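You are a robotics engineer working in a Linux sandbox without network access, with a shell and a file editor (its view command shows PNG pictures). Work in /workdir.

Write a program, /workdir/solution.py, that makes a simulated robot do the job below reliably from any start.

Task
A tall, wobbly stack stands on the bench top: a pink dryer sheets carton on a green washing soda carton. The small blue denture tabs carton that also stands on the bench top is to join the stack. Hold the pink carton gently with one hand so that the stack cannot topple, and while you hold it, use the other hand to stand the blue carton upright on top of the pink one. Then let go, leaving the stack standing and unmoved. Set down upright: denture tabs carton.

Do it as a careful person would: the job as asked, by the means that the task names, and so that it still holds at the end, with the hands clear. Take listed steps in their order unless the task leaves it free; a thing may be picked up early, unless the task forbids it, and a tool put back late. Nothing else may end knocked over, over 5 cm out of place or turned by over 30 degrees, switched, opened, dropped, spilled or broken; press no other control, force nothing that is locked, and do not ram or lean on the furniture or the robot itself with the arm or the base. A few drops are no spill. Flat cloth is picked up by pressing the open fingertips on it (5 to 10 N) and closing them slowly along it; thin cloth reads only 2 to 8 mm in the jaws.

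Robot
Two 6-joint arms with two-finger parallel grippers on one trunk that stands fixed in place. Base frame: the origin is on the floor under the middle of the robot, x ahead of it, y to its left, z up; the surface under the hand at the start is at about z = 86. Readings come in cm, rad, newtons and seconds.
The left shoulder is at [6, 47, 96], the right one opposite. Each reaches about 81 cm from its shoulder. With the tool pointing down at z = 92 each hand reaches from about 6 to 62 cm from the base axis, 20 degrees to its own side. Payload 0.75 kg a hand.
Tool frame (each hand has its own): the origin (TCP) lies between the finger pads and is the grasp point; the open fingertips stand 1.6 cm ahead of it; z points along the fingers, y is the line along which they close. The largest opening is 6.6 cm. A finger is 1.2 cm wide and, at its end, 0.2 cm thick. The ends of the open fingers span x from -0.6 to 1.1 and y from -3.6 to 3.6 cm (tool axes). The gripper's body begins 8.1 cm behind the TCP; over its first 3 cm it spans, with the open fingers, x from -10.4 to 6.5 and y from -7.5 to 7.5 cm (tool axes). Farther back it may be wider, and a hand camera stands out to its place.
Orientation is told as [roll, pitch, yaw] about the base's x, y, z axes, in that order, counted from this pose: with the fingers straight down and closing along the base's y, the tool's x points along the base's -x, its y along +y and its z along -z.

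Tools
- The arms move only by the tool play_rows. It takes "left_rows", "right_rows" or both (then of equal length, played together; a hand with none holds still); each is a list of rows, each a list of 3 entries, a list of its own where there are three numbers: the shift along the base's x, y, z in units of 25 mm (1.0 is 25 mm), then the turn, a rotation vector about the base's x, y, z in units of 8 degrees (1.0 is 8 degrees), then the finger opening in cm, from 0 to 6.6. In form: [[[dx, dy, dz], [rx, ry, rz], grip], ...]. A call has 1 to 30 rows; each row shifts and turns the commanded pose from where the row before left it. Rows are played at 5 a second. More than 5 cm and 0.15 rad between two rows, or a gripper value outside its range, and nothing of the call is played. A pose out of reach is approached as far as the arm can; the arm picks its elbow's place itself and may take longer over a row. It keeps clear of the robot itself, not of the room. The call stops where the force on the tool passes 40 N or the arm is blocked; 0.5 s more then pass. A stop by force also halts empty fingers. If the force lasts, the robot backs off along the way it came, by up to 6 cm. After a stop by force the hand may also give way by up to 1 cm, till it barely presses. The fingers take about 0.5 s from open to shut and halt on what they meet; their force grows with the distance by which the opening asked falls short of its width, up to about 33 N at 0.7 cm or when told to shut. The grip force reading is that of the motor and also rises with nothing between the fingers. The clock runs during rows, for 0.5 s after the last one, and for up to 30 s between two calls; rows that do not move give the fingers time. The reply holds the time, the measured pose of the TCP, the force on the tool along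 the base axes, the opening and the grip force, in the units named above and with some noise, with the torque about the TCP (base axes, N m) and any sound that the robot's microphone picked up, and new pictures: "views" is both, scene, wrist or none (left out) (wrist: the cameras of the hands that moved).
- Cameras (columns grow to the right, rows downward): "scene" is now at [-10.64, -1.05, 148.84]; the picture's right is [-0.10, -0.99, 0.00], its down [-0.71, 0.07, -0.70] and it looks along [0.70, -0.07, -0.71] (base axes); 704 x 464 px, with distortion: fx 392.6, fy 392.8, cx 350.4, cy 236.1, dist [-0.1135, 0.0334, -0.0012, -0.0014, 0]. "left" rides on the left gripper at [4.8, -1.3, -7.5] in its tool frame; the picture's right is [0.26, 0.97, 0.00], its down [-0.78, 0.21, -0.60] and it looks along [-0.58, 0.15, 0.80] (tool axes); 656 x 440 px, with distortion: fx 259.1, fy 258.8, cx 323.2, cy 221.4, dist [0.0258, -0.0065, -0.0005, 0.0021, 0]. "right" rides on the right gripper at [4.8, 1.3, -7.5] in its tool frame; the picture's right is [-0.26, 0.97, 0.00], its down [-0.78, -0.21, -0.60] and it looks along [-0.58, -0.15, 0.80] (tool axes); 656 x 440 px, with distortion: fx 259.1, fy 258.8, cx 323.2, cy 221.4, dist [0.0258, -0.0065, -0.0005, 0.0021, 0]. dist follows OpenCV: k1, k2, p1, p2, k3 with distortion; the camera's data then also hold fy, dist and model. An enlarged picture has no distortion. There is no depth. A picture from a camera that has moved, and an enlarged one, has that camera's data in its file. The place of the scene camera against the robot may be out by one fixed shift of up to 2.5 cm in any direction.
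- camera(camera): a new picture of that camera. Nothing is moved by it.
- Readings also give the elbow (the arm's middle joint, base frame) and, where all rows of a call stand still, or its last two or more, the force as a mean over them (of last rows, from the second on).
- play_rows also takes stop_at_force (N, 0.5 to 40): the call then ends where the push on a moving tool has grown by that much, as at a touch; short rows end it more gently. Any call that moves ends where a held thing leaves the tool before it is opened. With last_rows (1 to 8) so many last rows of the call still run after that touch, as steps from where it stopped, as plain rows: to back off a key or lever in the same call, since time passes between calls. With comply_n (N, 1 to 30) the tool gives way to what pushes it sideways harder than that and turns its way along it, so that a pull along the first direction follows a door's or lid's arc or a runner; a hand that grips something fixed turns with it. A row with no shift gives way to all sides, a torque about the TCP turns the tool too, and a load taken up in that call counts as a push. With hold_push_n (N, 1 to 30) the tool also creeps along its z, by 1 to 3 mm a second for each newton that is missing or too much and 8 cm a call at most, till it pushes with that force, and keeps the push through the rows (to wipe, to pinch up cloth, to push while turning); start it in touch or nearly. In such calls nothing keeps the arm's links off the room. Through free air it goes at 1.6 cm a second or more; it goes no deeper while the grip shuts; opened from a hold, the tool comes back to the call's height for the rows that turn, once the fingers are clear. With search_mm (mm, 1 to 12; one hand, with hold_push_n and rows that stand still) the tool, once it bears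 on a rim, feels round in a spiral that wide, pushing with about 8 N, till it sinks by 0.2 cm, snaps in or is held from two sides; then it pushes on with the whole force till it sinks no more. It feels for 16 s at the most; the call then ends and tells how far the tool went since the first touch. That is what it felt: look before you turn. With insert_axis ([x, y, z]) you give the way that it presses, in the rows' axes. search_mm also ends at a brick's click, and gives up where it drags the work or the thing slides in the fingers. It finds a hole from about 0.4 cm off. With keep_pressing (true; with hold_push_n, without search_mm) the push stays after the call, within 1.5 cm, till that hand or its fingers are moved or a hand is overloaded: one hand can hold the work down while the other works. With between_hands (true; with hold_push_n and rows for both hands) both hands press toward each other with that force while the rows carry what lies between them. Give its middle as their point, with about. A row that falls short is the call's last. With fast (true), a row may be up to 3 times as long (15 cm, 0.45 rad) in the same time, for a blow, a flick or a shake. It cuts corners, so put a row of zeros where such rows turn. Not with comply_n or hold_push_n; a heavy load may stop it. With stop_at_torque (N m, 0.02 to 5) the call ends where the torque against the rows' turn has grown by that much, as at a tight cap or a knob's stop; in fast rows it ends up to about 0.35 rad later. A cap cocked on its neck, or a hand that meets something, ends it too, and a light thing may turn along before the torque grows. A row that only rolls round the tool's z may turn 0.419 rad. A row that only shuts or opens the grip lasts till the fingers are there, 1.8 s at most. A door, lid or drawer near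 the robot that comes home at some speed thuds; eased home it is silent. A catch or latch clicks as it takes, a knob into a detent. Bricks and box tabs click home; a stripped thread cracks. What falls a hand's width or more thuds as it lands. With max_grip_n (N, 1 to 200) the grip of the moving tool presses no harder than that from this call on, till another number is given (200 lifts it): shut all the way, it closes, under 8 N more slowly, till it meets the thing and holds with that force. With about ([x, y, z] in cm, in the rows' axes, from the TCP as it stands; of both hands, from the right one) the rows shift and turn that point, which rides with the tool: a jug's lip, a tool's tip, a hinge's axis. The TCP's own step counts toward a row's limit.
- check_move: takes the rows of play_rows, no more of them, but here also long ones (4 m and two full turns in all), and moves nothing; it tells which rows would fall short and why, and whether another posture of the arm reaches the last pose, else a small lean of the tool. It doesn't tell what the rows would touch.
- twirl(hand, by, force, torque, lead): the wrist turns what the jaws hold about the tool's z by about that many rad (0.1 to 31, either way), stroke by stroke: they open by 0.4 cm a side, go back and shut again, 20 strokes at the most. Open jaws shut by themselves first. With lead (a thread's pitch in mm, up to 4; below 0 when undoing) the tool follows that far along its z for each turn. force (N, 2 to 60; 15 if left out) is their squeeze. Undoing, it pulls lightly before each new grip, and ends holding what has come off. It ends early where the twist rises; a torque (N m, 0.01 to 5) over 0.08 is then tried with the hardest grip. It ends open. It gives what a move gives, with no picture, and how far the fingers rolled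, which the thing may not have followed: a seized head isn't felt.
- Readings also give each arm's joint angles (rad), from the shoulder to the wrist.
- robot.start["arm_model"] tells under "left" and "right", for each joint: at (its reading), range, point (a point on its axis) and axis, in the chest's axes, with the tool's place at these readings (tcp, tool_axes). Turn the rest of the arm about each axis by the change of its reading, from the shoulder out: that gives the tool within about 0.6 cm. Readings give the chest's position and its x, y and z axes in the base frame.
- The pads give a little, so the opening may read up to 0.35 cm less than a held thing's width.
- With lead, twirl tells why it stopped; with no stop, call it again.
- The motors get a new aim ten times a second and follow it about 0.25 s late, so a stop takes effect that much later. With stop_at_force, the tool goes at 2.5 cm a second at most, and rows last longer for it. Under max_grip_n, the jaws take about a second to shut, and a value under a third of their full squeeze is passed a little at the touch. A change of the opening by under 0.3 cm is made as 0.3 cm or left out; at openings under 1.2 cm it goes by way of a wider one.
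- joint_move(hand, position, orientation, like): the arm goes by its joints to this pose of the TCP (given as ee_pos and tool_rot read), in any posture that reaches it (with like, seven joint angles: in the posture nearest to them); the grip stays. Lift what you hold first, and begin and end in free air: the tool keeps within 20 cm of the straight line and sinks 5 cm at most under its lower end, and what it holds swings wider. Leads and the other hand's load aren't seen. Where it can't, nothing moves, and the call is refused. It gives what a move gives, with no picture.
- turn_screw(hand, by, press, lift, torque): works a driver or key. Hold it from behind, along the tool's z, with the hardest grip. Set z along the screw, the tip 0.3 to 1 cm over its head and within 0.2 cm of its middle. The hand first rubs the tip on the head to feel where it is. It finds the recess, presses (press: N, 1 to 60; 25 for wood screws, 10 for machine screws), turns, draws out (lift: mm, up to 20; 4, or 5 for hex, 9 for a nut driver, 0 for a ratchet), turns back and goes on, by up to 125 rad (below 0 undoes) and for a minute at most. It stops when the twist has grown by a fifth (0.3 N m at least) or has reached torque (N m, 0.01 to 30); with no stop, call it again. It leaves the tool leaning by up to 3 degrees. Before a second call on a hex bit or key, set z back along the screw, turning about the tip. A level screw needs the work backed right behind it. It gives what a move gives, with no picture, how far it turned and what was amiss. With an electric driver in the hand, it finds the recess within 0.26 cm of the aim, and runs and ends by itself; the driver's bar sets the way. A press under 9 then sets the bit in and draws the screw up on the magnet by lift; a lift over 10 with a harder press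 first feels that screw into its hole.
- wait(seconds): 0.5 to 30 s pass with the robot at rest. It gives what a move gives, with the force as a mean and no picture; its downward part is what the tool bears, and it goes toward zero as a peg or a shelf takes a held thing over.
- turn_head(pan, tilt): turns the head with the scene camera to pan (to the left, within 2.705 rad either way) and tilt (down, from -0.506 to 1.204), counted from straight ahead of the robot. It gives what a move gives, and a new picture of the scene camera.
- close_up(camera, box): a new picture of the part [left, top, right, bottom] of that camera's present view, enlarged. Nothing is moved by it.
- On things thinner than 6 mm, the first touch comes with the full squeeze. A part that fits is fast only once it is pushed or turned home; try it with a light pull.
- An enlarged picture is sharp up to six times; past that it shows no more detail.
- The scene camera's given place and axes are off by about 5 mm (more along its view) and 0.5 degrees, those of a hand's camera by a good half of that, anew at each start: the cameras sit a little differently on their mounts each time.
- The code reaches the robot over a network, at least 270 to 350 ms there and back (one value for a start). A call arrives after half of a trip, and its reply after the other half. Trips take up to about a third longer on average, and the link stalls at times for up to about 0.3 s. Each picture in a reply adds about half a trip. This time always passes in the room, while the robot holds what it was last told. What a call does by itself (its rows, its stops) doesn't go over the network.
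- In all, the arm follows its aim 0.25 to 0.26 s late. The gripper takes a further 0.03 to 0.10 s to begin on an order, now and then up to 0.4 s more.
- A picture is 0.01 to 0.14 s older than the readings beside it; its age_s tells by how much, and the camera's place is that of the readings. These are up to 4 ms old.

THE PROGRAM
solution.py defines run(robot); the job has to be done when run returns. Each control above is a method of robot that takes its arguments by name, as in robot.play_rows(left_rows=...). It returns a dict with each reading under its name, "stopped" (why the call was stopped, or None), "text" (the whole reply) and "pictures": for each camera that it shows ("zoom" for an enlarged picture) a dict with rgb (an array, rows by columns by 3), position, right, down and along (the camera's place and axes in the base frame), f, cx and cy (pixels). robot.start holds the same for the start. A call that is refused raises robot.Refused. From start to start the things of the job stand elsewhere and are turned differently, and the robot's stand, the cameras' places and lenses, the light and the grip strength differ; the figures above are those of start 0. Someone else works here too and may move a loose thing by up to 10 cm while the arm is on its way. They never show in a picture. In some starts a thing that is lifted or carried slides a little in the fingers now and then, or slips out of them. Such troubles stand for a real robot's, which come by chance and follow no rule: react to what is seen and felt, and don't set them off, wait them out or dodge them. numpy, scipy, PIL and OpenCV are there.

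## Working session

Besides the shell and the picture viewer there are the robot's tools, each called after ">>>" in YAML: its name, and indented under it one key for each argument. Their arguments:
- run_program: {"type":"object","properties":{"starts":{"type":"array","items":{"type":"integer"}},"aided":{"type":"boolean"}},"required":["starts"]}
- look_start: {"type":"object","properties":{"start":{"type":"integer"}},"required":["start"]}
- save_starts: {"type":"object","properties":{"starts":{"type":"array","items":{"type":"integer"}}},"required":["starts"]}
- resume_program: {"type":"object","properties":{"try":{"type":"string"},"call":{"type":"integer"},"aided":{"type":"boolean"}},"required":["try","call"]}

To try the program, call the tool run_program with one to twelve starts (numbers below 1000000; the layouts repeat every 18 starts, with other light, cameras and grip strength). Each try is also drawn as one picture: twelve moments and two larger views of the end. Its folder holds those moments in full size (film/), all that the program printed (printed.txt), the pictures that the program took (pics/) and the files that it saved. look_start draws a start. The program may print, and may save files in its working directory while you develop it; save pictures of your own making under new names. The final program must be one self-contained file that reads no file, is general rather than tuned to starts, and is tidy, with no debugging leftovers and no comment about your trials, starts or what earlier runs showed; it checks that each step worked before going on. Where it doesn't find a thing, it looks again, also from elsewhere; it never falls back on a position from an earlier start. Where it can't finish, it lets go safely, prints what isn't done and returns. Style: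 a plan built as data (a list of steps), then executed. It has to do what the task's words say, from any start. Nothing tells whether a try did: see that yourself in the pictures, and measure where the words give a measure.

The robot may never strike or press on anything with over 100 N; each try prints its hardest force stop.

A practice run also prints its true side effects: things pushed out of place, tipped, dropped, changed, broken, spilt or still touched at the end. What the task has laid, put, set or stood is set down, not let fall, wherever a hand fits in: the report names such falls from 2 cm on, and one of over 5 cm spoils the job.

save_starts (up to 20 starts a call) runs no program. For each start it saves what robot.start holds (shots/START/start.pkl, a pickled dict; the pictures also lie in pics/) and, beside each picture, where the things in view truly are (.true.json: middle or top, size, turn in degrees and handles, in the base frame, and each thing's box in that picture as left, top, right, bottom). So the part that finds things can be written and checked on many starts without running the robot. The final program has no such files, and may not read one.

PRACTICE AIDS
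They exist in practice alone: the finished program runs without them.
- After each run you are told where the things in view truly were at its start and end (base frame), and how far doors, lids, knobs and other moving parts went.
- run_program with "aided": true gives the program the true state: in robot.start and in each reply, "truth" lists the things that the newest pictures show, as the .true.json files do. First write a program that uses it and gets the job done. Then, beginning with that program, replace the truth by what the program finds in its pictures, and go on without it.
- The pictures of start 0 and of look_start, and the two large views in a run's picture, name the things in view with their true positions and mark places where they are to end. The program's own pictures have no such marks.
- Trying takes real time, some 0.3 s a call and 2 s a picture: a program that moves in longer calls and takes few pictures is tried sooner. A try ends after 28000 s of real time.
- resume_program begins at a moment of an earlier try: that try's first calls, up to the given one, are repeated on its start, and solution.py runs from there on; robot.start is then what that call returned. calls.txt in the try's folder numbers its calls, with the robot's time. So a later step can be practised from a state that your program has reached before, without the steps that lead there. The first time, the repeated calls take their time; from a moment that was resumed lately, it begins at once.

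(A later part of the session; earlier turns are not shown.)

```bash
cd /workdir/dev; cat p1_base.py p2_vision.py
```

```text
"""Stand the blue denture tabs carton on the stack while the other hand steadies the pink carton.

Lengths are in cm and angles in rad; poses are 4 x 4 matrices in the base frame.
"""
import copy
import itertools
from collections import namedtuple

import cv2
import numpy as np
from scipy.optimize import least_squares
from scipy.spatial.transform import Rotation

DEG = np.pi / 180
BENCH_Z = 86.0
OPEN = 6.6
UP = np.array([0.0, 0.0, 1.0])
TOOL_DOWN = np.diag([-1.0, 1.0, -1.0])


class Trouble(Exception):
    """A step did not have its intended result."""


# ---------------------------------------------------------------- poses

def unit(v):
    return v / np.maximum(np.linalg.norm(v, axis=-1, keepdims=True), 1e-9)


def ramp(x, zero, one):
    return np.clip((x - zero) / (one - zero), 0.0, 1.0)


def wrap(angle):
    return (angle + np.pi) % (2 * np.pi) - np.pi


def turn(vector):
    return Rotation.from_rotvec(vector).as_matrix()


def turn_between(a, b):
    """The rotation vector, in base axes, that takes pose a to pose b."""
    return Rotation.from_matrix(b[:3, :3] @ a[:3, :3].T).as_rotvec()


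def pose(place=(0, 0, 0), axes=np.eye(3)):
    out = np.eye(4)
    out[:3, :3], out[:3, 3] = axes, place
    return out


def inverse(a):
    return pose(-a[:3, :3].T @ a[:3, 3], a[:3, :3].T)


def carry(a, points):
    return points @ a[:3, :3].T + a[:3, 3]


def nudged(a, shift=(0, 0, 0), vector=(0, 0, 0)):
    """Pose a, shifted along the base axes and turned about its own origin."""
    return pose(a[:3, 3] + shift, turn(vector) @ a[:3, :3])


def blend(a, b, share):
    return nudged(a, (b[:3, 3] - a[:3, 3]) * share, turn_between(a, b) * share)


def standing(place, yaw):
    return pose(place, turn(UP * yaw))


def yaw_of(a):
    return np.arctan2(a[1, 0], a[0, 0])


def tilt_of(a):
    return np.arccos(np.clip(a[2, 2], -1, 1))


def apart(a, b):
    return np.linalg.norm(a[:3, 3] - b[:3, 3])


def facing(box, direction):
    """Of the two equal ways to name an upright carton's pose, the one whose x runs along direction."""
    return box if box[:3, 0] @ direction >= 0 else box @ standing((0, 0, 0), np.pi)


# ---------------------------------------------------------------- seeing cartons

INK, CARD, MIXED = 1, 0, -1


class Carton:
    """A carton's shape and print. Its x runs along the broad faces, y across them, z up.

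    The narrow faces are inked but for a strip at the foot and a barcode label; the broad faces
    are inked in their upper half. The constants give these as shares of the face.
    """

    STRIP = 0.12
    LABEL_FOOT, LABEL_TOP, LABEL_WIDTH = 0.166, 0.364, 0.765
    BROAD_INK, BROAD_CARD = 0.54, 0.42

    def __init__(self, name, size, hue, hue_slack, saturation):
        self.name, self.half = name, np.array(size) / 2
        self.hue, self.hue_slack, self.saturation = hue, hue_slack, saturation
        self.spots = self._spots()
        self.rims = self._rims()

    def _print_at(self, axis, point):
        height = (point[2] / self.half[2] + 1) / 2
        if axis == 0:
            label = self.LABEL_FOOT < height < self.LABEL_TOP and abs(point[1]) < self.LABEL_WIDTH * self.half[1]
            return INK if height > self.STRIP and not label else CARD
        if axis == 1 and height > self.BROAD_CARD:
            return INK if height > self.BROAD_INK else MIXED
        return CARD

    def _spots(self):
        """Points spread over the faces, with their normals and what is printed there."""
        rows = []
        for axis, sign in itertools.product(range(3), (-1, 1)):
            normal = sign * np.eye(3)[axis]
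            others = [k for k in range(3) if k != axis]
            grids = [np.linspace(-0.88, 0.88, int(2 * self.half[k])) for k in others]
            for shares in itertools.product(*grids):
                point = normal * self.half
                point[others] = self.half[others] * shares
                rows.append((point, normal, self._print_at(axis, point)))
        return [np.array(column) for column in zip(*rows)]

    def _rims(self):
        """Points on each face's border: tangent, way inward, own and neighbour normal and print."""
        rows = []
        for axis, across in itertools.permutations(range(3), 2):
            run = 3 - axis - across
            tangent = np.eye(3)[run]
            for sign, end in itertools.product((-1, 1), repeat=2):
                normal, beyond = sign * np.eye(3)[axis], end * np.eye(3)[across]
                for share in np.linspace(-0.92, 0.92, max(12, int(4 * self.half[run]))):
                    point = (normal + beyond + share * tangent) * self.half
                    rows.append((point, tangent, -beyond, normal, beyond,
                                 self._print_at(axis, point), self._print_at(across, point)))
                    if axis == 0 and across == 2 and end < 0:
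                        for height in (self.STRIP, self.LABEL_TOP)[:1 + (abs(share) < 0.9 * self.LABEL_WIDTH)]:
                            rows.append((point + UP * 2 * self.half[2] * height, tangent, UP, normal, normal, INK, CARD))
        return [np.array(column) for column in zip(*rows)]

    def stances(self, foot, vectors=((0, 0, 0),)):
        """The carton's poses at rest on a level at this height, when turned from upright by these vectors."""
        return [pose(UP * (foot + np.abs(axes[2]) @ self.half), axes) for axes in turn(np.array(vectors) * DEG)]


PINK = Carton("pink carton", (10.5, 5.5, 15.0), hue=335, hue_slack=30, saturation=0.22)
GREEN = Carton("green carton", (10.5, 5.5, 15.0), hue=120, hue_slack=40, saturation=0.35)
BLUE = Carton("blue carton", (7.8, 4.5, 10.5), hue=220, hue_slack=22, saturation=0.38)
TUMBLES = ((0, 0, 0), (0, 90, 0), (0, -90, 0), (90, 0, 0), (-90, 0, 0), (180, 0, 0))

Sighting = namedtuple("Sighting", "pose support match")


def credible(seen, support=0.4):
    """Whether enough of a fitted pose's edges, and its colours, are borne out by the picture."""
    return seen.support > support and seen.match > 0.5


def merit(seen):
    """Ranks fitted poses; where the picture hardly tells them apart, an upright one wins."""
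    return seen.support + seen.match + 0.1 * seen.pose[2, 2]


class View:
    """One picture, with its camera and the part of it that the fingers hide."""

    def __init__(self, picture, camera=None):
        self.rgb = cv2.GaussianBlur(np.asarray(picture["rgb"], np.float32) / 255, (0, 0), 0.8)
        self.hsv = cv2.cvtColor(self.rgb, cv2.COLOR_RGB2HSV)
        self.size = np.array(self.rgb.shape[1::-1])
        self.focal = np.array([picture["f"], picture.get("fy", picture["f"])])
        self.centre = np.array([picture["cx"], picture["cy"]])
        self.dist = np.array(picture.get("dist", np.zeros(5)), float)
        self.camera = self.stated_camera(picture) if camera is None else camera
        self.free = np.ones(self.rgb.shape[:2], np.float32)

    @staticmethod
    def stated_camera(picture):
        axes = np.column_stack([picture["right"], picture["down"], picture["along"]])
        return pose(picture["position"], Rotation.from_matrix(axes).as_matrix())

    def pixels(self, points):
        local = (points - self.camera[:3, 3]) @ self.camera[:3, :3]
        depth = np.maximum(local[..., 2], 0.3)
        x, y = np.clip(local[..., 0] / depth, -2, 2), np.clip(local[..., 1] / depth, -2, 2)
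        k1, k2, p1, p2, k3 = self.dist
        r2 = x * x + y * y
        radial = 1 + r2 * (k1 + r2 * (k2 + r2 * k3))
        bent = np.stack([x * radial + 2 * p1 * x * y + p2 * (r2 + 2 * x * x),
                         y * radial + 2 * p2 * x * y + p1 * (r2 + 2 * y * y)], -1)
        return bent * self.focal + self.centre

    def at_height(self, pixel, z):
        """The point of the level plane z that shows at this pixel."""
        flat = ((np.array(pixel) - self.centre) / self.focal).reshape(1, 1, 2)
        ray = self.camera[:3, :3] @ np.append(cv2.undistortPoints(flat, np.eye(3), self.dist), 1)
        return self.camera[:3, 3] + ray * (z - self.camera[2, 3]) / min(ray[2], -0.05)

    @staticmethod
    def read(layer, pixels):
        """A layer's values at rows of pixels; zero outside the picture."""
        pixels = pixels.astype(np.float32)
        return cv2.remap(layer, pixels[..., 0], pixels[..., 1], cv2.INTER_LINEAR)

    def ink(self, carton):
        """How much each pixel looks like the carton's colour, from 0 to 1."""
        hue, saturation, value = cv2.split(self.hsv)
        off = np.abs((hue - carton.hue + 180) % 360 - 180)
        return (ramp(off, carton.hue_slack, 0.6 * carton.hue_slack) * ramp(value * saturation, 0.04, 0.08)
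                * ramp(saturation, 0.6 * carton.saturation, 1.2 * carton.saturation))

    def card(self):
        """How much each pixel looks like bare white card, from 0 to 1."""
        return ramp(self.hsv[..., 1], 0.45, 0.05) * ramp(self.hsv[..., 2], 0.12, 0.3)

    def edges(self, points, tangents, inward, likeness, reach):
        """Seek across projected edges for the step at which likeness falls off outward.

        Gives the edge pixels, their outward normals, and which were in view and which were found.
        """
        at = self.pixels(points)
        along = unit(self.pixels(points + 0.01 * tangents) - at)
        out = along[:, ::-1] * (1, -1)
        out *= np.where(((self.pixels(points + 0.01 * inward) - at) * out).sum(1) > 0, -1, 1)[:, None]
        steps = np.arange(-reach - 3, reach + 3.1, 0.5)
        line = at[:, None] + out[:, None] * steps[:, None]
        colour = sum(self.read(self.rgb, line + k * along[:, None]) for k in (-2, 0, 2)) / 3
        slope = np.linalg.norm(colour[:, 7:-5] - colour[:, 5:-7], axis=2)
        like, free = likeness(line), self.read(self.free, line) > 0.99
        clear = free[:, :-12] & free[:, 12:]
        score = slope * ramp(like[:, :-12] - like[:, 12:], 0.1, 0.6) * clear
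        score *= 1 - 0.5 * (steps[6:-6] / reach) ** 2
        each = np.arange(len(at))
        best = score.argmax(1)
        found = score[each, best] > 0.008
        for _ in range(3):
            best = np.clip(best, 1, slope.shape[1] - 2)
            best = best + np.argmax([slope[each, best + k] for k in (-1, 0, 1)], 0) - 1
        best = np.clip(best, 1, slope.shape[1] - 2)
        a, b, c = (slope[each, best + k] for k in (-1, 0, 1))
        offset = steps[6:-6][best] + 0.5 * np.clip(0.5 * (a - c) / np.minimum(a - 2 * b + c, -1e-6), -1, 1)
        shown = clear[:, clear.shape[1] // 2]
        return at + out * offset[:, None], out, shown, found & shown


class Finder:
    """Fits a carton's pose to one view: coarsely by its colours, then finely by its edges."""

    def __init__(self, view, carton):
        self.view, self.carton = view, carton
        self.ink, self.card = view.ink(carton), view.card()
        self.white = self.card * (0.3 + view.hsv[..., 2])

    def layers(self, box):
        """Ink with its lettering closed over, and card, both softened to suit the carton's size."""
        per_cm = self.view.focal[0] / apart(box, self.view.camera)
        side = 2 * int(np.clip(0.45 * per_cm, 1, 7)) + 1
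        closed = cv2.morphologyEx(self.ink, cv2.MORPH_CLOSE, np.ones((side, side), np.uint8))
        return [cv2.GaussianBlur(layer, (0, 0), min(0.2 * per_cm, 5)) for layer in (closed, self.card)]

    def match(self, boxes, layers):
        """For each pose, how well the colours in the picture agree with it, 1 at best."""
        view, boxes = self.view, np.array(boxes)
        axes, places = boxes[:, :3, :3], boxes[:, None, :3, 3]
        eye = (view.camera[:3, 3] - places) @ axes

        def mean(layer, points, weights, blind):
            pixels = view.pixels(points @ axes.transpose(0, 2, 1) + places)
            weights = weights * view.read(view.free, pixels)
            return ((view.read(layer, pixels) * weights).sum(1) + 2 * blind) / (weights.sum(1) + 2)

        points, normals, printed = self.carton.spots
        shown = np.maximum((unit(eye - points) * normals).sum(2), 0)
        rim, _, _, own, other, own_print, _ = (column[::2] for column in self.carton.rims)
        border = (((eye - rim) * own).sum(2) > 0) & (((eye - rim) * other).sum(2) <= 0)
        sight = unit(rim - eye)
        away = unit(own + other - sight * (sight * (own + other)).sum(2, keepdims=True))
        ink, card = layers
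        return (0.75 * mean(ink, points, shown * (printed == INK), 0.3)
                + 0.25 * mean(card - ink, points, shown * (printed == CARD), 0.5)
                - 0.6 * mean(ink, rim + 0.7 * away, border * (own_print == INK), 0.2))

    def coarse(self, guess, spread):
        """Search round a guess; spread gives the likely error of its place and its turn."""
        layers, random = self.layers(guess), np.random.default_rng(0)
        middle, scatter = np.zeros(6), np.diag(np.square(spread))
        for _ in range(6):
            trials = random.multivariate_normal(middle, scatter, 160)
            trials[0] = middle
            boxes = np.tile(guess, (len(trials), 1, 1))
            boxes[:, :3, :3] = turn(trials[:, 3:]) @ guess[:3, :3]
            boxes[:, :3, 3] += trials[:, :3]
            scores = self.match(boxes, layers) - 0.003 * np.square(trials / spread).sum(1)
            best = trials[np.argsort(-scores)[:20]]
            middle, scatter = best.mean(0), 0.75 * np.cov(best.T) + 0.25 * scatter
        return nudged(guess, middle[:3], middle[3:])

    def _edges(self, box, reach):
        points, tangents, inward, own, other, own_print, other_print = self.carton.rims
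        sight = carry(inverse(box), self.view.camera[:3, 3]) - points
        two_tone = (own_print == INK) & (other_print == CARD)
        use = ((sight * own).sum(1) > 0) & (own_print != MIXED) & (((sight * other).sum(1) <= 0) | two_tone)
        inked, axes = own_print[use] == INK, box[:3, :3].T

        def likeness(line):
            return np.where(inked[:, None], self.view.read(self.ink, line), self.view.read(self.white, line))

        return (points[use], inked) + self.view.edges(
            carry(box, points[use]), tangents[use] @ axes, inward[use] @ axes, likeness, reach)

    def fine(self, box, guess, spread):
        """Pull a pose onto the edges in the picture, held loosely to the guess."""
        probes = 1e-4 * np.eye(6)
        for reach in (12, 8, 5, 3, 2):
            points, inked, edge, out, shown, found = self._edges(box, reach)
            if found.sum() < 15:
                return Sighting(box, 0.0, 0.0)

            def gaps_at(trial):
                return ((self.view.pixels(carry(trial, points)) - edge) * out).sum(1)

            hold = np.square(0.5 * reach / spread)
            for _ in range(8):
                gaps = gaps_at(box)
                slopes = np.array([gaps_at(nudged(box, probe[:3], probe[3:])) - gaps for probe in probes]) / 1e-4
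                weighted = slopes * found / (1 + (4 * gaps / reach) ** 2)
                drift = np.concatenate([box[:3, 3] - guess[:3, 3], turn_between(guess, box)])
                step = -np.linalg.solve(weighted @ slopes.T + np.diag(hold), weighted @ gaps + hold * drift)
                box = nudged(box, step[:3], step[3:])
        near = found & (np.abs(gaps_at(box)) < 1.2)
        weights = np.where(inked, 1.0, 0.5) * shown
        return Sighting(box, (weights * near).sum() / (weights.sum() + 5), self.match([box], self.layers(box))[0])

    def fit(self, guess, spread):
        """The best of several fits, since a face seen edge-on can trap a single one."""
        spread = np.array(spread, float)
        rough = self.coarse(guess, spread)
        sight = unit(self.view.camera[:3, 3] - rough[:3, 3])
        front = rough[:3, 3] + sight * np.min(self.carton.half / np.maximum(np.abs(sight @ rough[:3, :3]), 1e-6))
        vectors = [turn_between(rough, guess)] + [UP * yaw * DEG for yaw in (0, 4, -4, 9, -9, 16, -16)]
        starts = [pose(front, turn(vector)) @ pose(-front) @ rough for vector in vectors]
        fits = [self.fine(start, guess, spread) for start in [guess] + starts[:4]]
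        fits += [self.fine(start, start, spread) for start in starts[4:]]
        return max(fits, key=lambda seen: merit(seen) - 0.2 * np.linalg.norm(turn_between(guess, seen.pose)))

    def locate(self, guess, doubt, support=0.4):
        """The carton's pose within about doubt cm of a guess, or failing that farther off; None if not there."""
        for shift in (doubt, 2 * doubt + 0.3):
            seen = self.fit(guess, [shift] * 3 + [min(2.5 * shift, 8) * DEG] * 3)
            say("locate", self.carton.name, guess, seen, view=self.view, doubt=shift)  # DEV
            if credible(seen, support):
                return seen.pose
        return None

    def _likeliest(self, place, stance):
        """The best match of a stance at any yaw and a little way round a place."""
        shifts = np.linspace(-3, 3, 7)
        boxes = [standing((place[0] + x, place[1] + y, 0), yaw) @ stance
                 for x in shifts for y in shifts for yaw in np.arange(12) * np.pi / 12]
        scores = self.match(boxes, self.layers(boxes[0]))
        return Sighting(boxes[scores.argmax()], 0.0, scores.max())

    def candidates(self, stances):
        """Poses fitted at each patch of the carton's colour within the arms' reach, the likeliest first."""
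        patches, rough = cv2.GaussianBlur(self.ink, (0, 0), 10), []
        for _ in range(10):
            _, peak, _, pixel = cv2.minMaxLoc(patches)
            cv2.circle(patches, pixel, 30, 0, -1)
            for stance in stances:
                place = self.view.at_height(pixel, stance[2, 3] + 0.3 * self.carton.half[2])
                if peak > 0.2 and 10 < place[0] < 70 and abs(place[1]) < 60:
                    rough.append(self._likeliest(place + unit(place - self.view.camera[:3, 3]) * (2, 2, 0), stance))
        rough = sorted(rough, key=lambda seen: -seen.match)[:3 + len(stances)]
        fits = [self.fit(seen.pose, (1.5, 1.5, 1.5, DEG, DEG, 15 * DEG)) for seen in rough if seen.match > 0.3]
        return sorted(filter(credible, fits), key=merit, reverse=True)


# ---------------------------------------------------------------- seeing the fingers

def finger_outline(opening, side):
    """A finger in its tool frame: two tip corners and the ways the edges run back from them."""
    return (np.array([0.875, side * (opening / 2 + 0.03), 1.72]), np.array([0.182, side * 0.49, -1]),
            np.array([-0.15, side * (opening / 2 + 0.01), 1.72]), np.array([-0.348, side * 0.093, -1]))


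def hide_fingers(view, hand, opening):
    for side in (-1, 1):
        near, near_way, far, far_way = finger_outline(opening, side)
        runs = np.linspace(0, 6, 7)[:, None]
        outline = np.vstack([(near + runs * near_way)[::-1], far + 1.3 * runs * far_way,
                             far + 8 * far_way + (0, 6 * side, 0)])
        corners = [np.round(view.pixels(carry(hand, outline))).astype(np.int32)]
        cv2.fillPoly(view.free, corners, 0)
        cv2.polylines(view.free, corners, True, 0, 5)


def calibrate_mount(picture, mount):
    """Correct a hand camera's pose in the tool frame by where the open fingers show. None if they don't."""
    view = View(picture, mount)
    dark = ramp(view.hsv[..., 2], 0.45, 0.1)
    rows = []
    for side in (-1, 1):
        near, near_way, far, far_way = finger_outline(OPEN, side)
        inside = (near + far) / 2 + 0.75 * (near_way + far_way)
        for start, way, shares in ((near, near_way, np.linspace(0.3, 2.5, 12)),
                                   (near, far - near, np.linspace(0.25, 0.75, 5)),
                                   (far, far_way, np.linspace(0.3, 5, 20))):
            rows += [(start + share * way, way, inside - start) for share in shares]
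    points, tangents, inward = (np.array(column) for column in zip(*rows))
    spread, error = np.array([0.25, 0.25, 0.3, 0.2 * DEG, 0.2 * DEG, 0.2 * DEG]), np.zeros(6)
    for reach in (26, 14, 8, 4, 2):
        edge, out, _, found = view.edges(points, tangents, inward, lambda line: view.read(dark, line), reach)

        def misses(trial):
            view.camera = nudged(mount, trial[:3], trial[3:])
            return np.concatenate([((view.pixels(points) - edge) * out).sum(1) * found, 0.5 * trial / spread])

        error = least_squares(misses, error, x_scale=spread, loss="soft_l1", f_scale=reach / 6).x
        near = found & (np.abs(misses(error)[:len(points)]) < 1)
    return view.camera if min(half.mean() for half in np.split(near, 2)) > 0.6 else None


# ---------------------------------------------------------------- the head camera

class Head:
    """The head camera. The known height of the stack corrects the camera's stated height."""

    GAZES = ((-0.1, 0.78), (-0.6, 0.8), (0.45, 0.8), (-0.1, 1.1))

    def __init__(self, robot):
        self.robot, self.lift = robot, 0.0
        self.wide = self._view(robot.start["pictures"]["scene"])

    def _view(self, picture):
        return View(picture, nudged(View.stated_camera(picture), UP * self.lift))

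    def raise_by(self, rise):
        self.lift += rise
        self.wide.camera = nudged(self.wide.camera, UP * rise)

    def gaze(self, pan, tilt):
        self.wide = self._view(self.robot.turn_head(pan=float(pan), tilt=float(tilt))["pictures"]["scene"])

    def toward(self, place):
        x, y, z = place - self.wide.camera[:3, 3]
        return np.arctan2(y, x), min(np.arctan2(-z, np.hypot(x, y)), 1.2)

    def close_up(self, *things):
        """An enlarged view of some (carton, pose) pairs, with the black grippers masked out."""
        signs = np.array(list(itertools.product((-1, 1), repeat=3)))
        corners = np.vstack([carry(box, signs * (carton.half + 1.5)) for carton, box in things])
        pixels = self.wide.pixels(corners)
        if np.any(pixels < -10) or np.any(pixels > self.wide.size + 10):
            self.gaze(*self.toward(corners.mean(0)))
            pixels = self.wide.pixels(corners)
        size = self.wide.size * np.clip((np.ptp(pixels, axis=0) / self.wide.size).max(), 0.2, 1)
        corner = np.clip((pixels.min(0) + pixels.max(0) - size) / 2, 0, self.wide.size - size)
        box = [int(value) for value in (*corner, *(corner + size))]
        view = self._view(self.robot.close_up(camera="scene", box=box)["pictures"]["zoom"])
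        _, saturation, value = cv2.split(view.hsv)
        dark = ((value < 0.24) & (value * saturation < 0.05)).astype(np.uint8)
        view.free = 1 - cv2.erode(dark, np.ones((7, 7))).astype(np.float32)
        return view

    def at_height(self, box, z):
        """A seen pose, moved along the line of sight (which a picture tells least well) to a known height."""
        eye = self.wide.camera[:3, 3]
        return pose(eye + (box[:3, 3] - eye) * (z - eye[2]) / (box[2, 3] - eye[2]), box[:3, :3])

    def inspect(self, carton, box, shift=1.0):
        """The best fit of a carton that is expected to rest about there."""
        view = self.close_up((carton, box))
        seen = Finder(view, carton).fit(box, [shift] * 3 + [DEG, DEG, 4 * shift * DEG])
        say("inspect", carton.name, box, seen, view=view)  # DEV
        return seen

    def scan(self, carton, stances):
        """The carton's pose in the latest wide view, or None."""
        rough = Finder(self.wide, carton).candidates(stances)[:3]
        fits = [self.inspect(carton, seen.pose) for seen in rough if merit(seen) > merit(rough[0]) - 0.25]
        fits = [seen for seen in fits if credible(seen, 0.45)]
        return max(fits, key=merit).pose if fits else None
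```

```bash
cd /workdir/dev; cat p3_arm.py p4_plan.py
```

```text
# ---------------------------------------------------------------- moving an arm

class Chain:
    """An arm's kinematics: a turning shoulder, an elbow and a three-joint wrist."""

    JOINTS = [0, 1, 3, 4, 5, 6]

    def __init__(self, start, side):
        model = start["arm_model"][side]
        points = np.array(model["point"])
        self.chest = pose(start["chest position"], np.array(start["chest axes"]).T)
        self.shoulder, upper, lower = points[1], points[3] - points[1], points[5] - points[3]
        self.upper, self.lower = np.linalg.norm(upper), np.linalg.norm(lower)
        self.tool = np.linalg.norm(model["tcp"] - points[5])
        self.crook = np.arcsin(np.cross(UP, unit(upper)) @ model["axis"][1]) - model["at"][1]
        self.sense = np.sign(model["axis"][0][2])
        self.low, self.high = np.array(model["range"])[self.JOINTS].T

    def _forearm(self, swing, pitch):
        return Rotation.from_euler("ZY", np.stack([self.sense * swing, pitch], -1))

    def links(self, postures):
        """Elbows, wrists and tool poses for rows of joint angles."""
        q = np.atleast_2d(postures)
        forearm = self._forearm(q[:, 0], q[:, 1] + q[:, 2])
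        elbow = self.shoulder + self._forearm(q[:, 0], q[:, 1] + self.crook).apply(UP * self.upper)
        wrist = elbow + forearm.apply(UP * self.lower)
        tools = np.tile(np.eye(4), (len(q), 1, 1))
        tools[:, :3, :3] = (forearm * Rotation.from_euler("ZYZ", q[:, 3:] * (self.sense, 1, self.sense))).as_matrix()
        tools[:, :3, 3] = wrist + tools[:, :3, 2] * self.tool
        return carry(self.chest, elbow), carry(self.chest, wrist), self.chest @ tools

    def solve(self, tool, bend):
        """The joint angles for a tool pose, with the wrist bent one way (1) or the other (-1); None if too far."""
        tool = inverse(self.chest) @ tool
        reach = tool[:3, 3] - tool[:3, 2] * self.tool - self.shoulder
        span = np.linalg.norm(reach)
        if not 8 < span < self.upper + self.lower - 0.1:
            return None
        lean = np.arccos(reach[2] / span)
        upper = lean - np.arccos((span ** 2 + self.upper ** 2 - self.lower ** 2) / (2 * span * self.upper))
        lower = lean + np.arccos((span ** 2 + self.lower ** 2 - self.upper ** 2) / (2 * span * self.lower))
        swing = self.sense * np.arctan2(reach[1], reach[0])
        wrist = self._forearm(swing, lower).as_matrix().T @ tool[:3, :3]
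        return np.array([swing, upper - self.crook, lower - upper + self.crook,
                         self.sense * np.arctan2(bend * wrist[1, 2], bend * wrist[0, 2]),
                         bend * np.arccos(np.clip(wrist[2, 2], -1, 1)),
                         self.sense * np.arctan2(bend * wrist[2, 1], -bend * wrist[2, 0])])

    def slack(self, postures):
        """The least angle by which these postures stay inside the joints' ranges."""
        return min(np.min(postures - self.low), np.min(self.high - postures))


def between(a, b, count):
    """Evenly spaced values after a, up to and including b."""
    return a + np.multiply.outer(np.arange(1, count + 1) / count, b - a)


class Arm:
    """Drives one arm to poses of the world as the head camera sees it.

    Each joint trails its command by a sag and by a dead band of friction; both are learnt from
    the readings and added to the command. The hand also lies a little off where it is read; the
    cameras tell by how much, and `offset` and `twist` keep that. `load` is the pose of the blue
    carton in the tool frame while the hand carries it.
    """

    SAG = np.array([0, -13, -7, -4, 0, 0]) / 1000
    BAND = np.array([3, 17, 7.5, 3.5, 5, 3]) / 1000
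    JITTER = 0.0025

    def __init__(self, robot, side):
        self.robot, self.side, self.chain = robot, side, Chain(robot.start, side)
        self.offset, self.twist = np.zeros(3), np.zeros(3)
        self.lag = np.column_stack([self.SAG, self.BAND])
        self.doubt = np.tile(np.diag([0.005, 0.002]) ** 2, (6, 1, 1))
        self.heading = np.zeros(6)
        self.opening, self.load, self.way_out = OPEN, None, []
        self.note(robot.start)
        self.command, self.home = self.read, self.posture
        self.mount = inverse(self.read) @ View.stated_camera(robot.start["pictures"][side])

    def note(self, reply):
        side = self.side
        self.read = pose(reply[side + "_ee_pos"],
                         Rotation.from_euler("xyz", reply[side + "_tool_rot"]).as_matrix() @ TOOL_DOWN)
        self.posture = np.array(reply[side + "_joint angles"])[Chain.JOINTS]
        finer = self.chain.solve(self.read, self.bend)
        if finer is not None and np.abs(finer - self.posture).max() < 0.01:
            self.posture = finer
        self.width = reply[side + "_grip_width"]

    @property
    def hand(self):
        return nudged(self.read, self.offset, self.twist)

    @property
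    def bend(self):
        return 1 if self.posture[4] > 0 else -1

    def is_at(self, hand):
        """Take note of where the hand has been seen to be."""
        self.offset, self.twist = hand[:3, 3] - self.read[:3, 3], turn_between(self.read, hand)

    def view(self, reply):
        view = View(reply["pictures"][self.side], self.hand @ self.mount)
        hide_fingers(view, self.hand, self.width)
        return view

    def solve(self, hand, bend=None):
        return self.chain.solve(nudged(hand, -self.offset, -self.twist), bend or self.bend)

    def _play(self, commands, **options):
        """Command these tool poses, one row each."""
        rows = []
        for command in commands:
            shift, vector = command[:3, 3] - self.command[:3, 3], turn_between(self.command, command)
            count = int(max(np.linalg.norm(shift) / 4.5, np.linalg.norm(vector) / 0.14)) + 1
            rows += [[(shift / count / 2.5).tolist(), (vector / count / (8 * DEG)).tolist(), self.opening]] * count
            self.command = command
        while rows:
            extra = options if len(rows) <= 30 else {}
            reply = self.robot.play_rows(**{self.side + "_rows": rows[:30]}, **extra)
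            rows = rows[30:]
            self.note(reply)
            if reply["stopped"]:
                self.command = self.read
                self.doubt[:, 0, 0] += 0.02 ** 2
                raise Trouble(f"the {self.side} arm was stopped: {reply['stopped']}")
        return reply

    def follow(self, postures, learn=True, **options):
        """Lead the joints through these postures, then ease the command so that they stay put."""
        headings, pivot = [], self.posture
        for posture in postures:
            moved = np.abs(posture - pivot) > 0.002
            self.heading = np.where(moved, np.sign(posture - pivot), self.heading)
            pivot = np.where(moved, posture, pivot)
            headings.append(self.heading)
        travel = np.abs(postures[-1] - self.posture)
        sag, band = self.lag.T
        aims = list(postures + sag + band * headings)
        aims += [aims[-1]] * 2 + [postures[-1] + sag] * learn
        reply = self._play(self.chain.links(aims)[2], **options)
        if learn:
            self._learn(postures[-1] - self.posture, travel)
            self.heading = np.zeros(6)
        return reply

    def _learn(self, misses, travel):
        """One step of a Kalman filter on each joint's sag and dead band."""
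        for joint in np.flatnonzero((self.heading != 0) & (np.abs(misses) < 0.05)):
            doubt, slope = self.doubt[joint], np.array([1, self.heading[joint]])
            doubt[0, 0] += min(0.0007 + 0.006 * travel.max(), 0.006) ** 2
            gain = doubt @ slope / (slope @ doubt @ slope + self.JITTER ** 2)
            self.lag[joint] += gain * misses[joint]
            doubt -= np.outer(gain, slope @ doubt)

    def glide(self, goal, pace=1.0, **options):
        """Move the hand on a straight line, by about pace cm a row."""
        start = self.hand
        count = int(max(apart(start, goal), 25 * np.linalg.norm(turn_between(start, goal))) / pace) + 2
        postures = [self.solve(blend(start, goal, share)) for share in between(0.0, 1.0, count)]
        if any(posture is None for posture in postures) or self.chain.slack(np.array(postures)) < 0.01:
            raise Trouble(f"the {self.side} arm cannot reach there")
        return self.follow(np.array(postures), **options)

    def swing(self, route, pace=3.0, **options):
        """Move from posture to posture along a route, starting and ending gently."""
        dense = np.vstack([self.posture] + [between(a, b, 30) for a, b in zip([self.posture] + route, route)])
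        places = self.chain.links(dense)[2][:, :3, 3]
        steps = np.maximum(np.linalg.norm(np.diff(places, axis=0), axis=1), 25 * np.abs(np.diff(dense, axis=0)).max(1))
        lengths = np.concatenate([[0], np.cumsum(steps)])
        shares = between(0.0, 1.0, int(1.25 * lengths[-1] / pace) + 3)
        shares -= 0.5 * np.sin(2 * np.pi * shares) / (2 * np.pi)
        postures = np.column_stack([np.interp(shares * lengths[-1], lengths, angles) for angles in dense.T])
        reply = self.follow(postures, **options)
        if np.abs(self.posture - route[-1]).max() > 0.2:
            raise Trouble(f"the {self.side} arm did not come into its posture")
        return reply

    def rest(self):
        """Command the posture that the arm has, so that it neither pushes nor creeps."""
        self.heading = np.zeros(6)
        return self._play(self.chain.links([self.posture + self.lag[:, 0]] * 2)[2])

    def grip(self, opening, force):
        self.opening = float(opening)
        return self._play([self.command] * 8, max_grip_n=force)

    def holds(self, carton):
        return self.opening < OPEN and abs(self.width + 0.1 - 2 * carton.half[1]) < 0.5

    def mark(self, hand):
        """Add a pose to the way by which the hand is to come back out."""
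        self.way_out.append(nudged(hand, -self.offset, -self.twist))

    def back_out(self):
        while self.way_out:
            self.glide(nudged(self.way_out.pop(), self.offset, self.twist))


# ---------------------------------------------------------------- choosing grasps and routes

PINCH = 1.0
LIFT = 4.0
FINGER_BALLS = [(x, side * y, z, radius) for side in (-1, 1)
                for x, y, z, radius in ((0.3, 3.5, 1.2, 0.6), (0.1, 4.2, -1.5, 1.5), (-0.2, 5.3, -4.8, 2.3))]
BODY_BALLS = [(0, -4.5, -9.6, 3.2), (0, 4.5, -9.6, 3.2), (4.3, -1.3, -9, 2.3), (4.3, 1.3, -9, 2.3),
              (-5.5, 0, -10, 2.4), (-9.5, 0, -10, 2.4), (0, 0, -10, 3.6), (0, 0, -15, 4), (0, 0, -20, 4.5)]
HAND_BALLS = np.array(FINGER_BALLS + BODY_BALLS)
LOAD_BALLS = np.array([(x, 0, z, 2.6) for x in (-1.8, 1.8) for z in (-3.1, 0, 3.1)])

Grip = namedtuple("Grip", "arm box grasp bend")


def grasp_at(contact, dip):
    """The tool in a carton's frame: along the carton's x, dipping, camera underneath, pinching at contact."""
    axes = turn((0, dip * DEG - np.pi / 2, 0)) @ TOOL_DOWN
    return pose(contact - PINCH * axes[:, 2], axes)


# The deepest grasps come first: they leave the carton the most room to slide before it is lost.
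SIDE_GRASPS = [grasp_at((0, 0, 1.25), 14), grasp_at((0, 0, 2.2), 10), grasp_at((-1.5, 0, 1.25), 14)]
OTHER_GRASPS = [grasp_at(contact, dip) for contact in ((0, 0, 1.25), (0, 0, 2.8), (-1.5, 0, 2.8))
                for dip in (60, 72, 45, 30, 14)] + [grasp_at((0, 0, 0), dip) for dip in (210, 225)]
HOLDING_GRASP = grasp_at((3.0 - PINK.half[0], 0, 1.0), 10)


def backed(hand, back, up=0.0):
    return nudged(hand, UP * up - back * hand[:3, 2])


def lookout(hand, up=0.5):
    """From where the hand's camera first looks at a carton that it is to take."""
    return nudged(backed(hand, 10, up), vector=hand[:3, 1] * 10 * DEG * (hand[2, 2] > -0.6))


def perch(hand):
    """Over the lookout, and higher than the carton."""
    return lookout(hand, 5.0 if hand[2, 2] > -0.6 else 1.5)


def both_ways(box):
    return box, box @ standing((0, 0, 0), np.pi)


class Planner:
    """Weighs postures and routes against the bench, the stack and the things that stand about."""

    DETOURS = ((0, 0), (0, 12), (0, 28), (10, 0), (10, 14), (12, 28))
    FREE_SPOTS = ((-2, -24, 75), (-6, -20, 85), (-2, -24, 25), (-13, -12, 85), (-13, 2, -85), (-13, 2, 90))

    def __init__(self, arms, pink):
        self.arms, self.pink, self.foreseen = arms, pink, {}
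        self.leeway, self.failed = 0.0, []
        x, y, _ = pink[:3, 3]
        self.solids = [(pose((x, y, BENCH_Z - 50)), np.array([200, 200, 50])),
                       (nudged(pink, -UP * GREEN.half[2]), PINK.half + UP * GREEN.half[2])]
        self.clutter = [(pose((x + 39.5, y, BENCH_Z)), np.array([30, 200, 15])),
                        (pose((x + 18, y + 69, BENCH_Z)), np.array([30, 50, 11]))]

    def other(self, arm):
        return next(each for each in self.arms if each is not arm)

    @staticmethod
    def balls(arm, postures, held=None):
        """Centres, for each posture, and radii of balls that cover hand, forearm and load."""
        elbows, wrists, tools = arm.chain.links(postures)
        local = HAND_BALLS
        if held is not None:
            local = np.vstack([local, np.column_stack([carry(held, LOAD_BALLS[:, :3]), LOAD_BALLS[:, 3]])])
        hand = local[:, :3] @ (turn(arm.twist) @ tools[:, :3, :3]).transpose(0, 2, 1) + tools[:, None, :3, 3]
        forearm = between(wrists, elbows, 5).transpose(1, 0, 2)
        return np.concatenate([hand, forearm], 1) + arm.offset, np.concatenate([local[:, 3], [4.0] * 5])

    def clearance(self, arm, postures, held=None, blue=None):
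        """For each posture, the narrowest gap between the arm and its surroundings."""
        centres, radii = self.balls(arm, postures, held)

        def gaps(box, half):
            beyond = np.abs(carry(inverse(box), centres)) - half
            return np.linalg.norm(np.maximum(beyond, 0), axis=2) + np.minimum(beyond.max(2), 0) - radii

        body = slice(len(FINGER_BALLS), len(HAND_BALLS))
        least = [gaps(*solid).min(1) for solid in self.solids + [(blue, BLUE.half)] * (blue is not None)]
        least += [gaps(*zone)[:, body].min(1) + 1 for zone in self.clutter]
        other = self.other(arm)
        other_centres, other_radii = self.balls(other, self.foreseen.get(other, other.posture))
        spans = np.linalg.norm(centres[:, :, None] - other_centres[0], axis=3) - radii[:, None] - other_radii
        return np.min(least + [spans.min((1, 2)) - 2], 0)

    @staticmethod
    def postures(arm, hands, bend):
        """The postures for a run of hand poses, if the arm has room to correct itself at each."""
        postures = [arm.solve(hand, bend) for hand in hands]
        if any(posture is None for posture in postures):
            return None
        postures = np.array(postures)
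        span = np.linalg.norm(arm.chain.links(postures)[1] - carry(arm.chain.chest, arm.chain.shoulder), axis=1)
        easy = (arm.chain.slack(postures) > 0.15 and np.abs(postures[:, 4]).min() > 0.35
                and span.max() < arm.chain.upper + arm.chain.lower - 1.5
                and np.abs(np.diff(postures, axis=0)).max(initial=0) < 1.0)
        return postures if easy else None

    def route(self, arm, start, goal, held=None, blue=None):
        """The best of some detours from one posture to another, as a list of postures; None if all are tight."""
        first, last = (nudged(tool, arm.offset, arm.twist) for tool in arm.chain.links([start, goal])[2])
        floor = min(2.5, self.clearance(arm, [start, goal], held, blue).min() - 0.4)
        best, least = None, np.inf
        for leave, arrive in itertools.product(self.DETOURS, repeat=2):
            corners = backed(first, *leave), backed(last, *arrive)
            shares = (1,) if held is None else (0.25, 0.5, 0.75, 1)
            stops = [arm.solve(hand, np.sign(start[4])) for hand in (backed(first, leave[0]), corners[0])]
            stops += [arm.solve(blend(*corners, share), np.sign(goal[4])) for share in shares]
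            stops = [stop for stop in stops if stop is not None and arm.chain.slack(stop) > 0.1] + [goal]
            line = np.vstack([between(a, b, 12) for a, b in zip([start] + stops, stops)])
            gaps = self.clearance(arm, line, held, blue)
            steps = np.abs(np.diff(line, axis=0, prepend=[start])) @ (4, 4, 3, 1, 2, 1)
            risk = 30 * np.exp(-gaps / 2)
            if held is not None:
                loads = arm.chain.links(line)[2] @ held
                risk += 20 * (1 - loads[:, 2, 2]) + 2 * np.maximum(loads[:, 2, 3] - loads[[0, -1], 2, 3].max(), 0)
            if gaps.min() > floor and steps @ (1 + risk) < least:
                best, least = stops, steps @ (1 + risk)
        return best

    def room(self, grip):
        """By how much the way in to a carton is wider than needed; negative if it won't do."""
        hand = grip.box @ grip.grasp
        hands = [perch(hand), lookout(hand), backed(hand, 6), backed(hand, 3), hand, backed(hand, 0, LIFT)]
        postures = self.postures(grip.arm, hands, grip.bend)
        failures = sum(apart(hand, other) < 1.5 and hand[:3, 2] @ other[:3, 2] > 0.99 for other in self.failed)
        if postures is None or failures > 1:
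            return -np.inf
        return np.min(self.clearance(grip.arm, postures) - (4.0, 4.0, 2.0, 1.5, 1.3, 1.3)) + self.leeway

    def spot_on_stack(self, arm, held, bend):
        """The blue carton's pose on the pink one, turned no more than the arm's reach demands."""
        place = self.pink[:3, 3] + UP * (PINK.half[2] + BLUE.half[2])
        outward = place - carry(arm.chain.chest, arm.chain.shoulder)
        square = yaw_of(facing(self.pink, outward))
        way = np.sign(wrap(np.arctan2(outward[1], outward[0]) - square))
        for angle in np.arange(0, 41, 4) * DEG:
            spot = standing(place, square + way * angle)
            hand = spot @ inverse(held)
            if self.postures(arm, [backed(hand, 10, LIFT), backed(hand, 0, 2.5), hand], bend) is not None:
                return spot
        return None

    def hold(self, arm):
        """The grip on the pink carton's narrow side that is nearer to this arm."""
        box = facing(self.pink, self.pink[:3, 3] - carry(arm.chain.chest, arm.chain.shoulder))
        return Grip(arm, box, HOLDING_GRASP, 1)

    def grips(self, arm, blue, grasps):
        """The grips on the blue carton that there is room for; the tight ones come last."""
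        grips = [Grip(arm, box, grasp, bend) for grasp in grasps for box in both_ways(blue) for bend in (1, -1)]
        scored = [(min(self.room(grip), 0.8), rank, grip) for rank, grip in enumerate(grips)]
        return [grip for room, rank, grip in sorted(scored, key=lambda row: 0.01 * row[1] - row[0]) if room > 0]

    def can_carry(self, grip, spot, back):
        """Whether the arm gets to this grip, and with the carton from there to a hover by the spot."""
        arm, hand = grip.arm, grip.box @ grip.grasp
        look, lifted, there = (arm.solve(each, grip.bend) for each in
                               (perch(hand), backed(hand, 0, LIFT), backed(spot @ grip.grasp, back, LIFT)))
        return (there is not None and self.route(arm, arm.posture, look, blue=grip.box) is not None
                and self.route(arm, lifted, there, inverse(grip.grasp)) is not None)

    def side_grip(self, arm, blue):
        """A grip from the carton's side, the only kind with which the arm reaches the top of the stack."""
        hold = self.hold(self.other(arm))
        ahead = copy.copy(self)
        ahead.foreseen = {hold.arm: hold.arm.solve(hold.box @ hold.grasp, hold.bend)}
        if ahead.foreseen[hold.arm] is None:
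            return None
        for grip in ahead.grips(arm, blue, SIDE_GRASPS):
            spot = self.spot_on_stack(arm, inverse(grip.grasp), grip.bend)
            if spot is not None and ahead.can_carry(grip, spot, 10):
                return grip
        return None

    def shift(self, arm, blue):
        """Some other grip, and a spot on the bench to which it takes the carton for a grip from the side."""
        x, y, _ = self.pink[:3, 3]
        spots = [standing((x + ahead, y + left, 0), yaw * DEG) @ stance
                 for stance in BLUE.stances(BENCH_Z, TUMBLES[:1 if blue[2, 2] > -0.5 else 3])
                 for ahead, left, yaw in self.FREE_SPOTS]
        spots = [spot for spot in spots if apart(spot, blue) > 2 or abs(spot[:3, 0] @ blue[:3, 0]) < 0.95]
        spots = [spot for spot in spots if any(self.grips(each, spot, SIDE_GRASPS[:1]) for each in self.arms)]
        for grip in self.grips(arm, blue, OTHER_GRASPS):
            for spot in (each for spot in spots for each in both_ways(spot)):
                if self.room(grip._replace(box=spot)) > self.leeway and self.can_carry(grip, spot, 0):
                    return grip, spot
        return None
```

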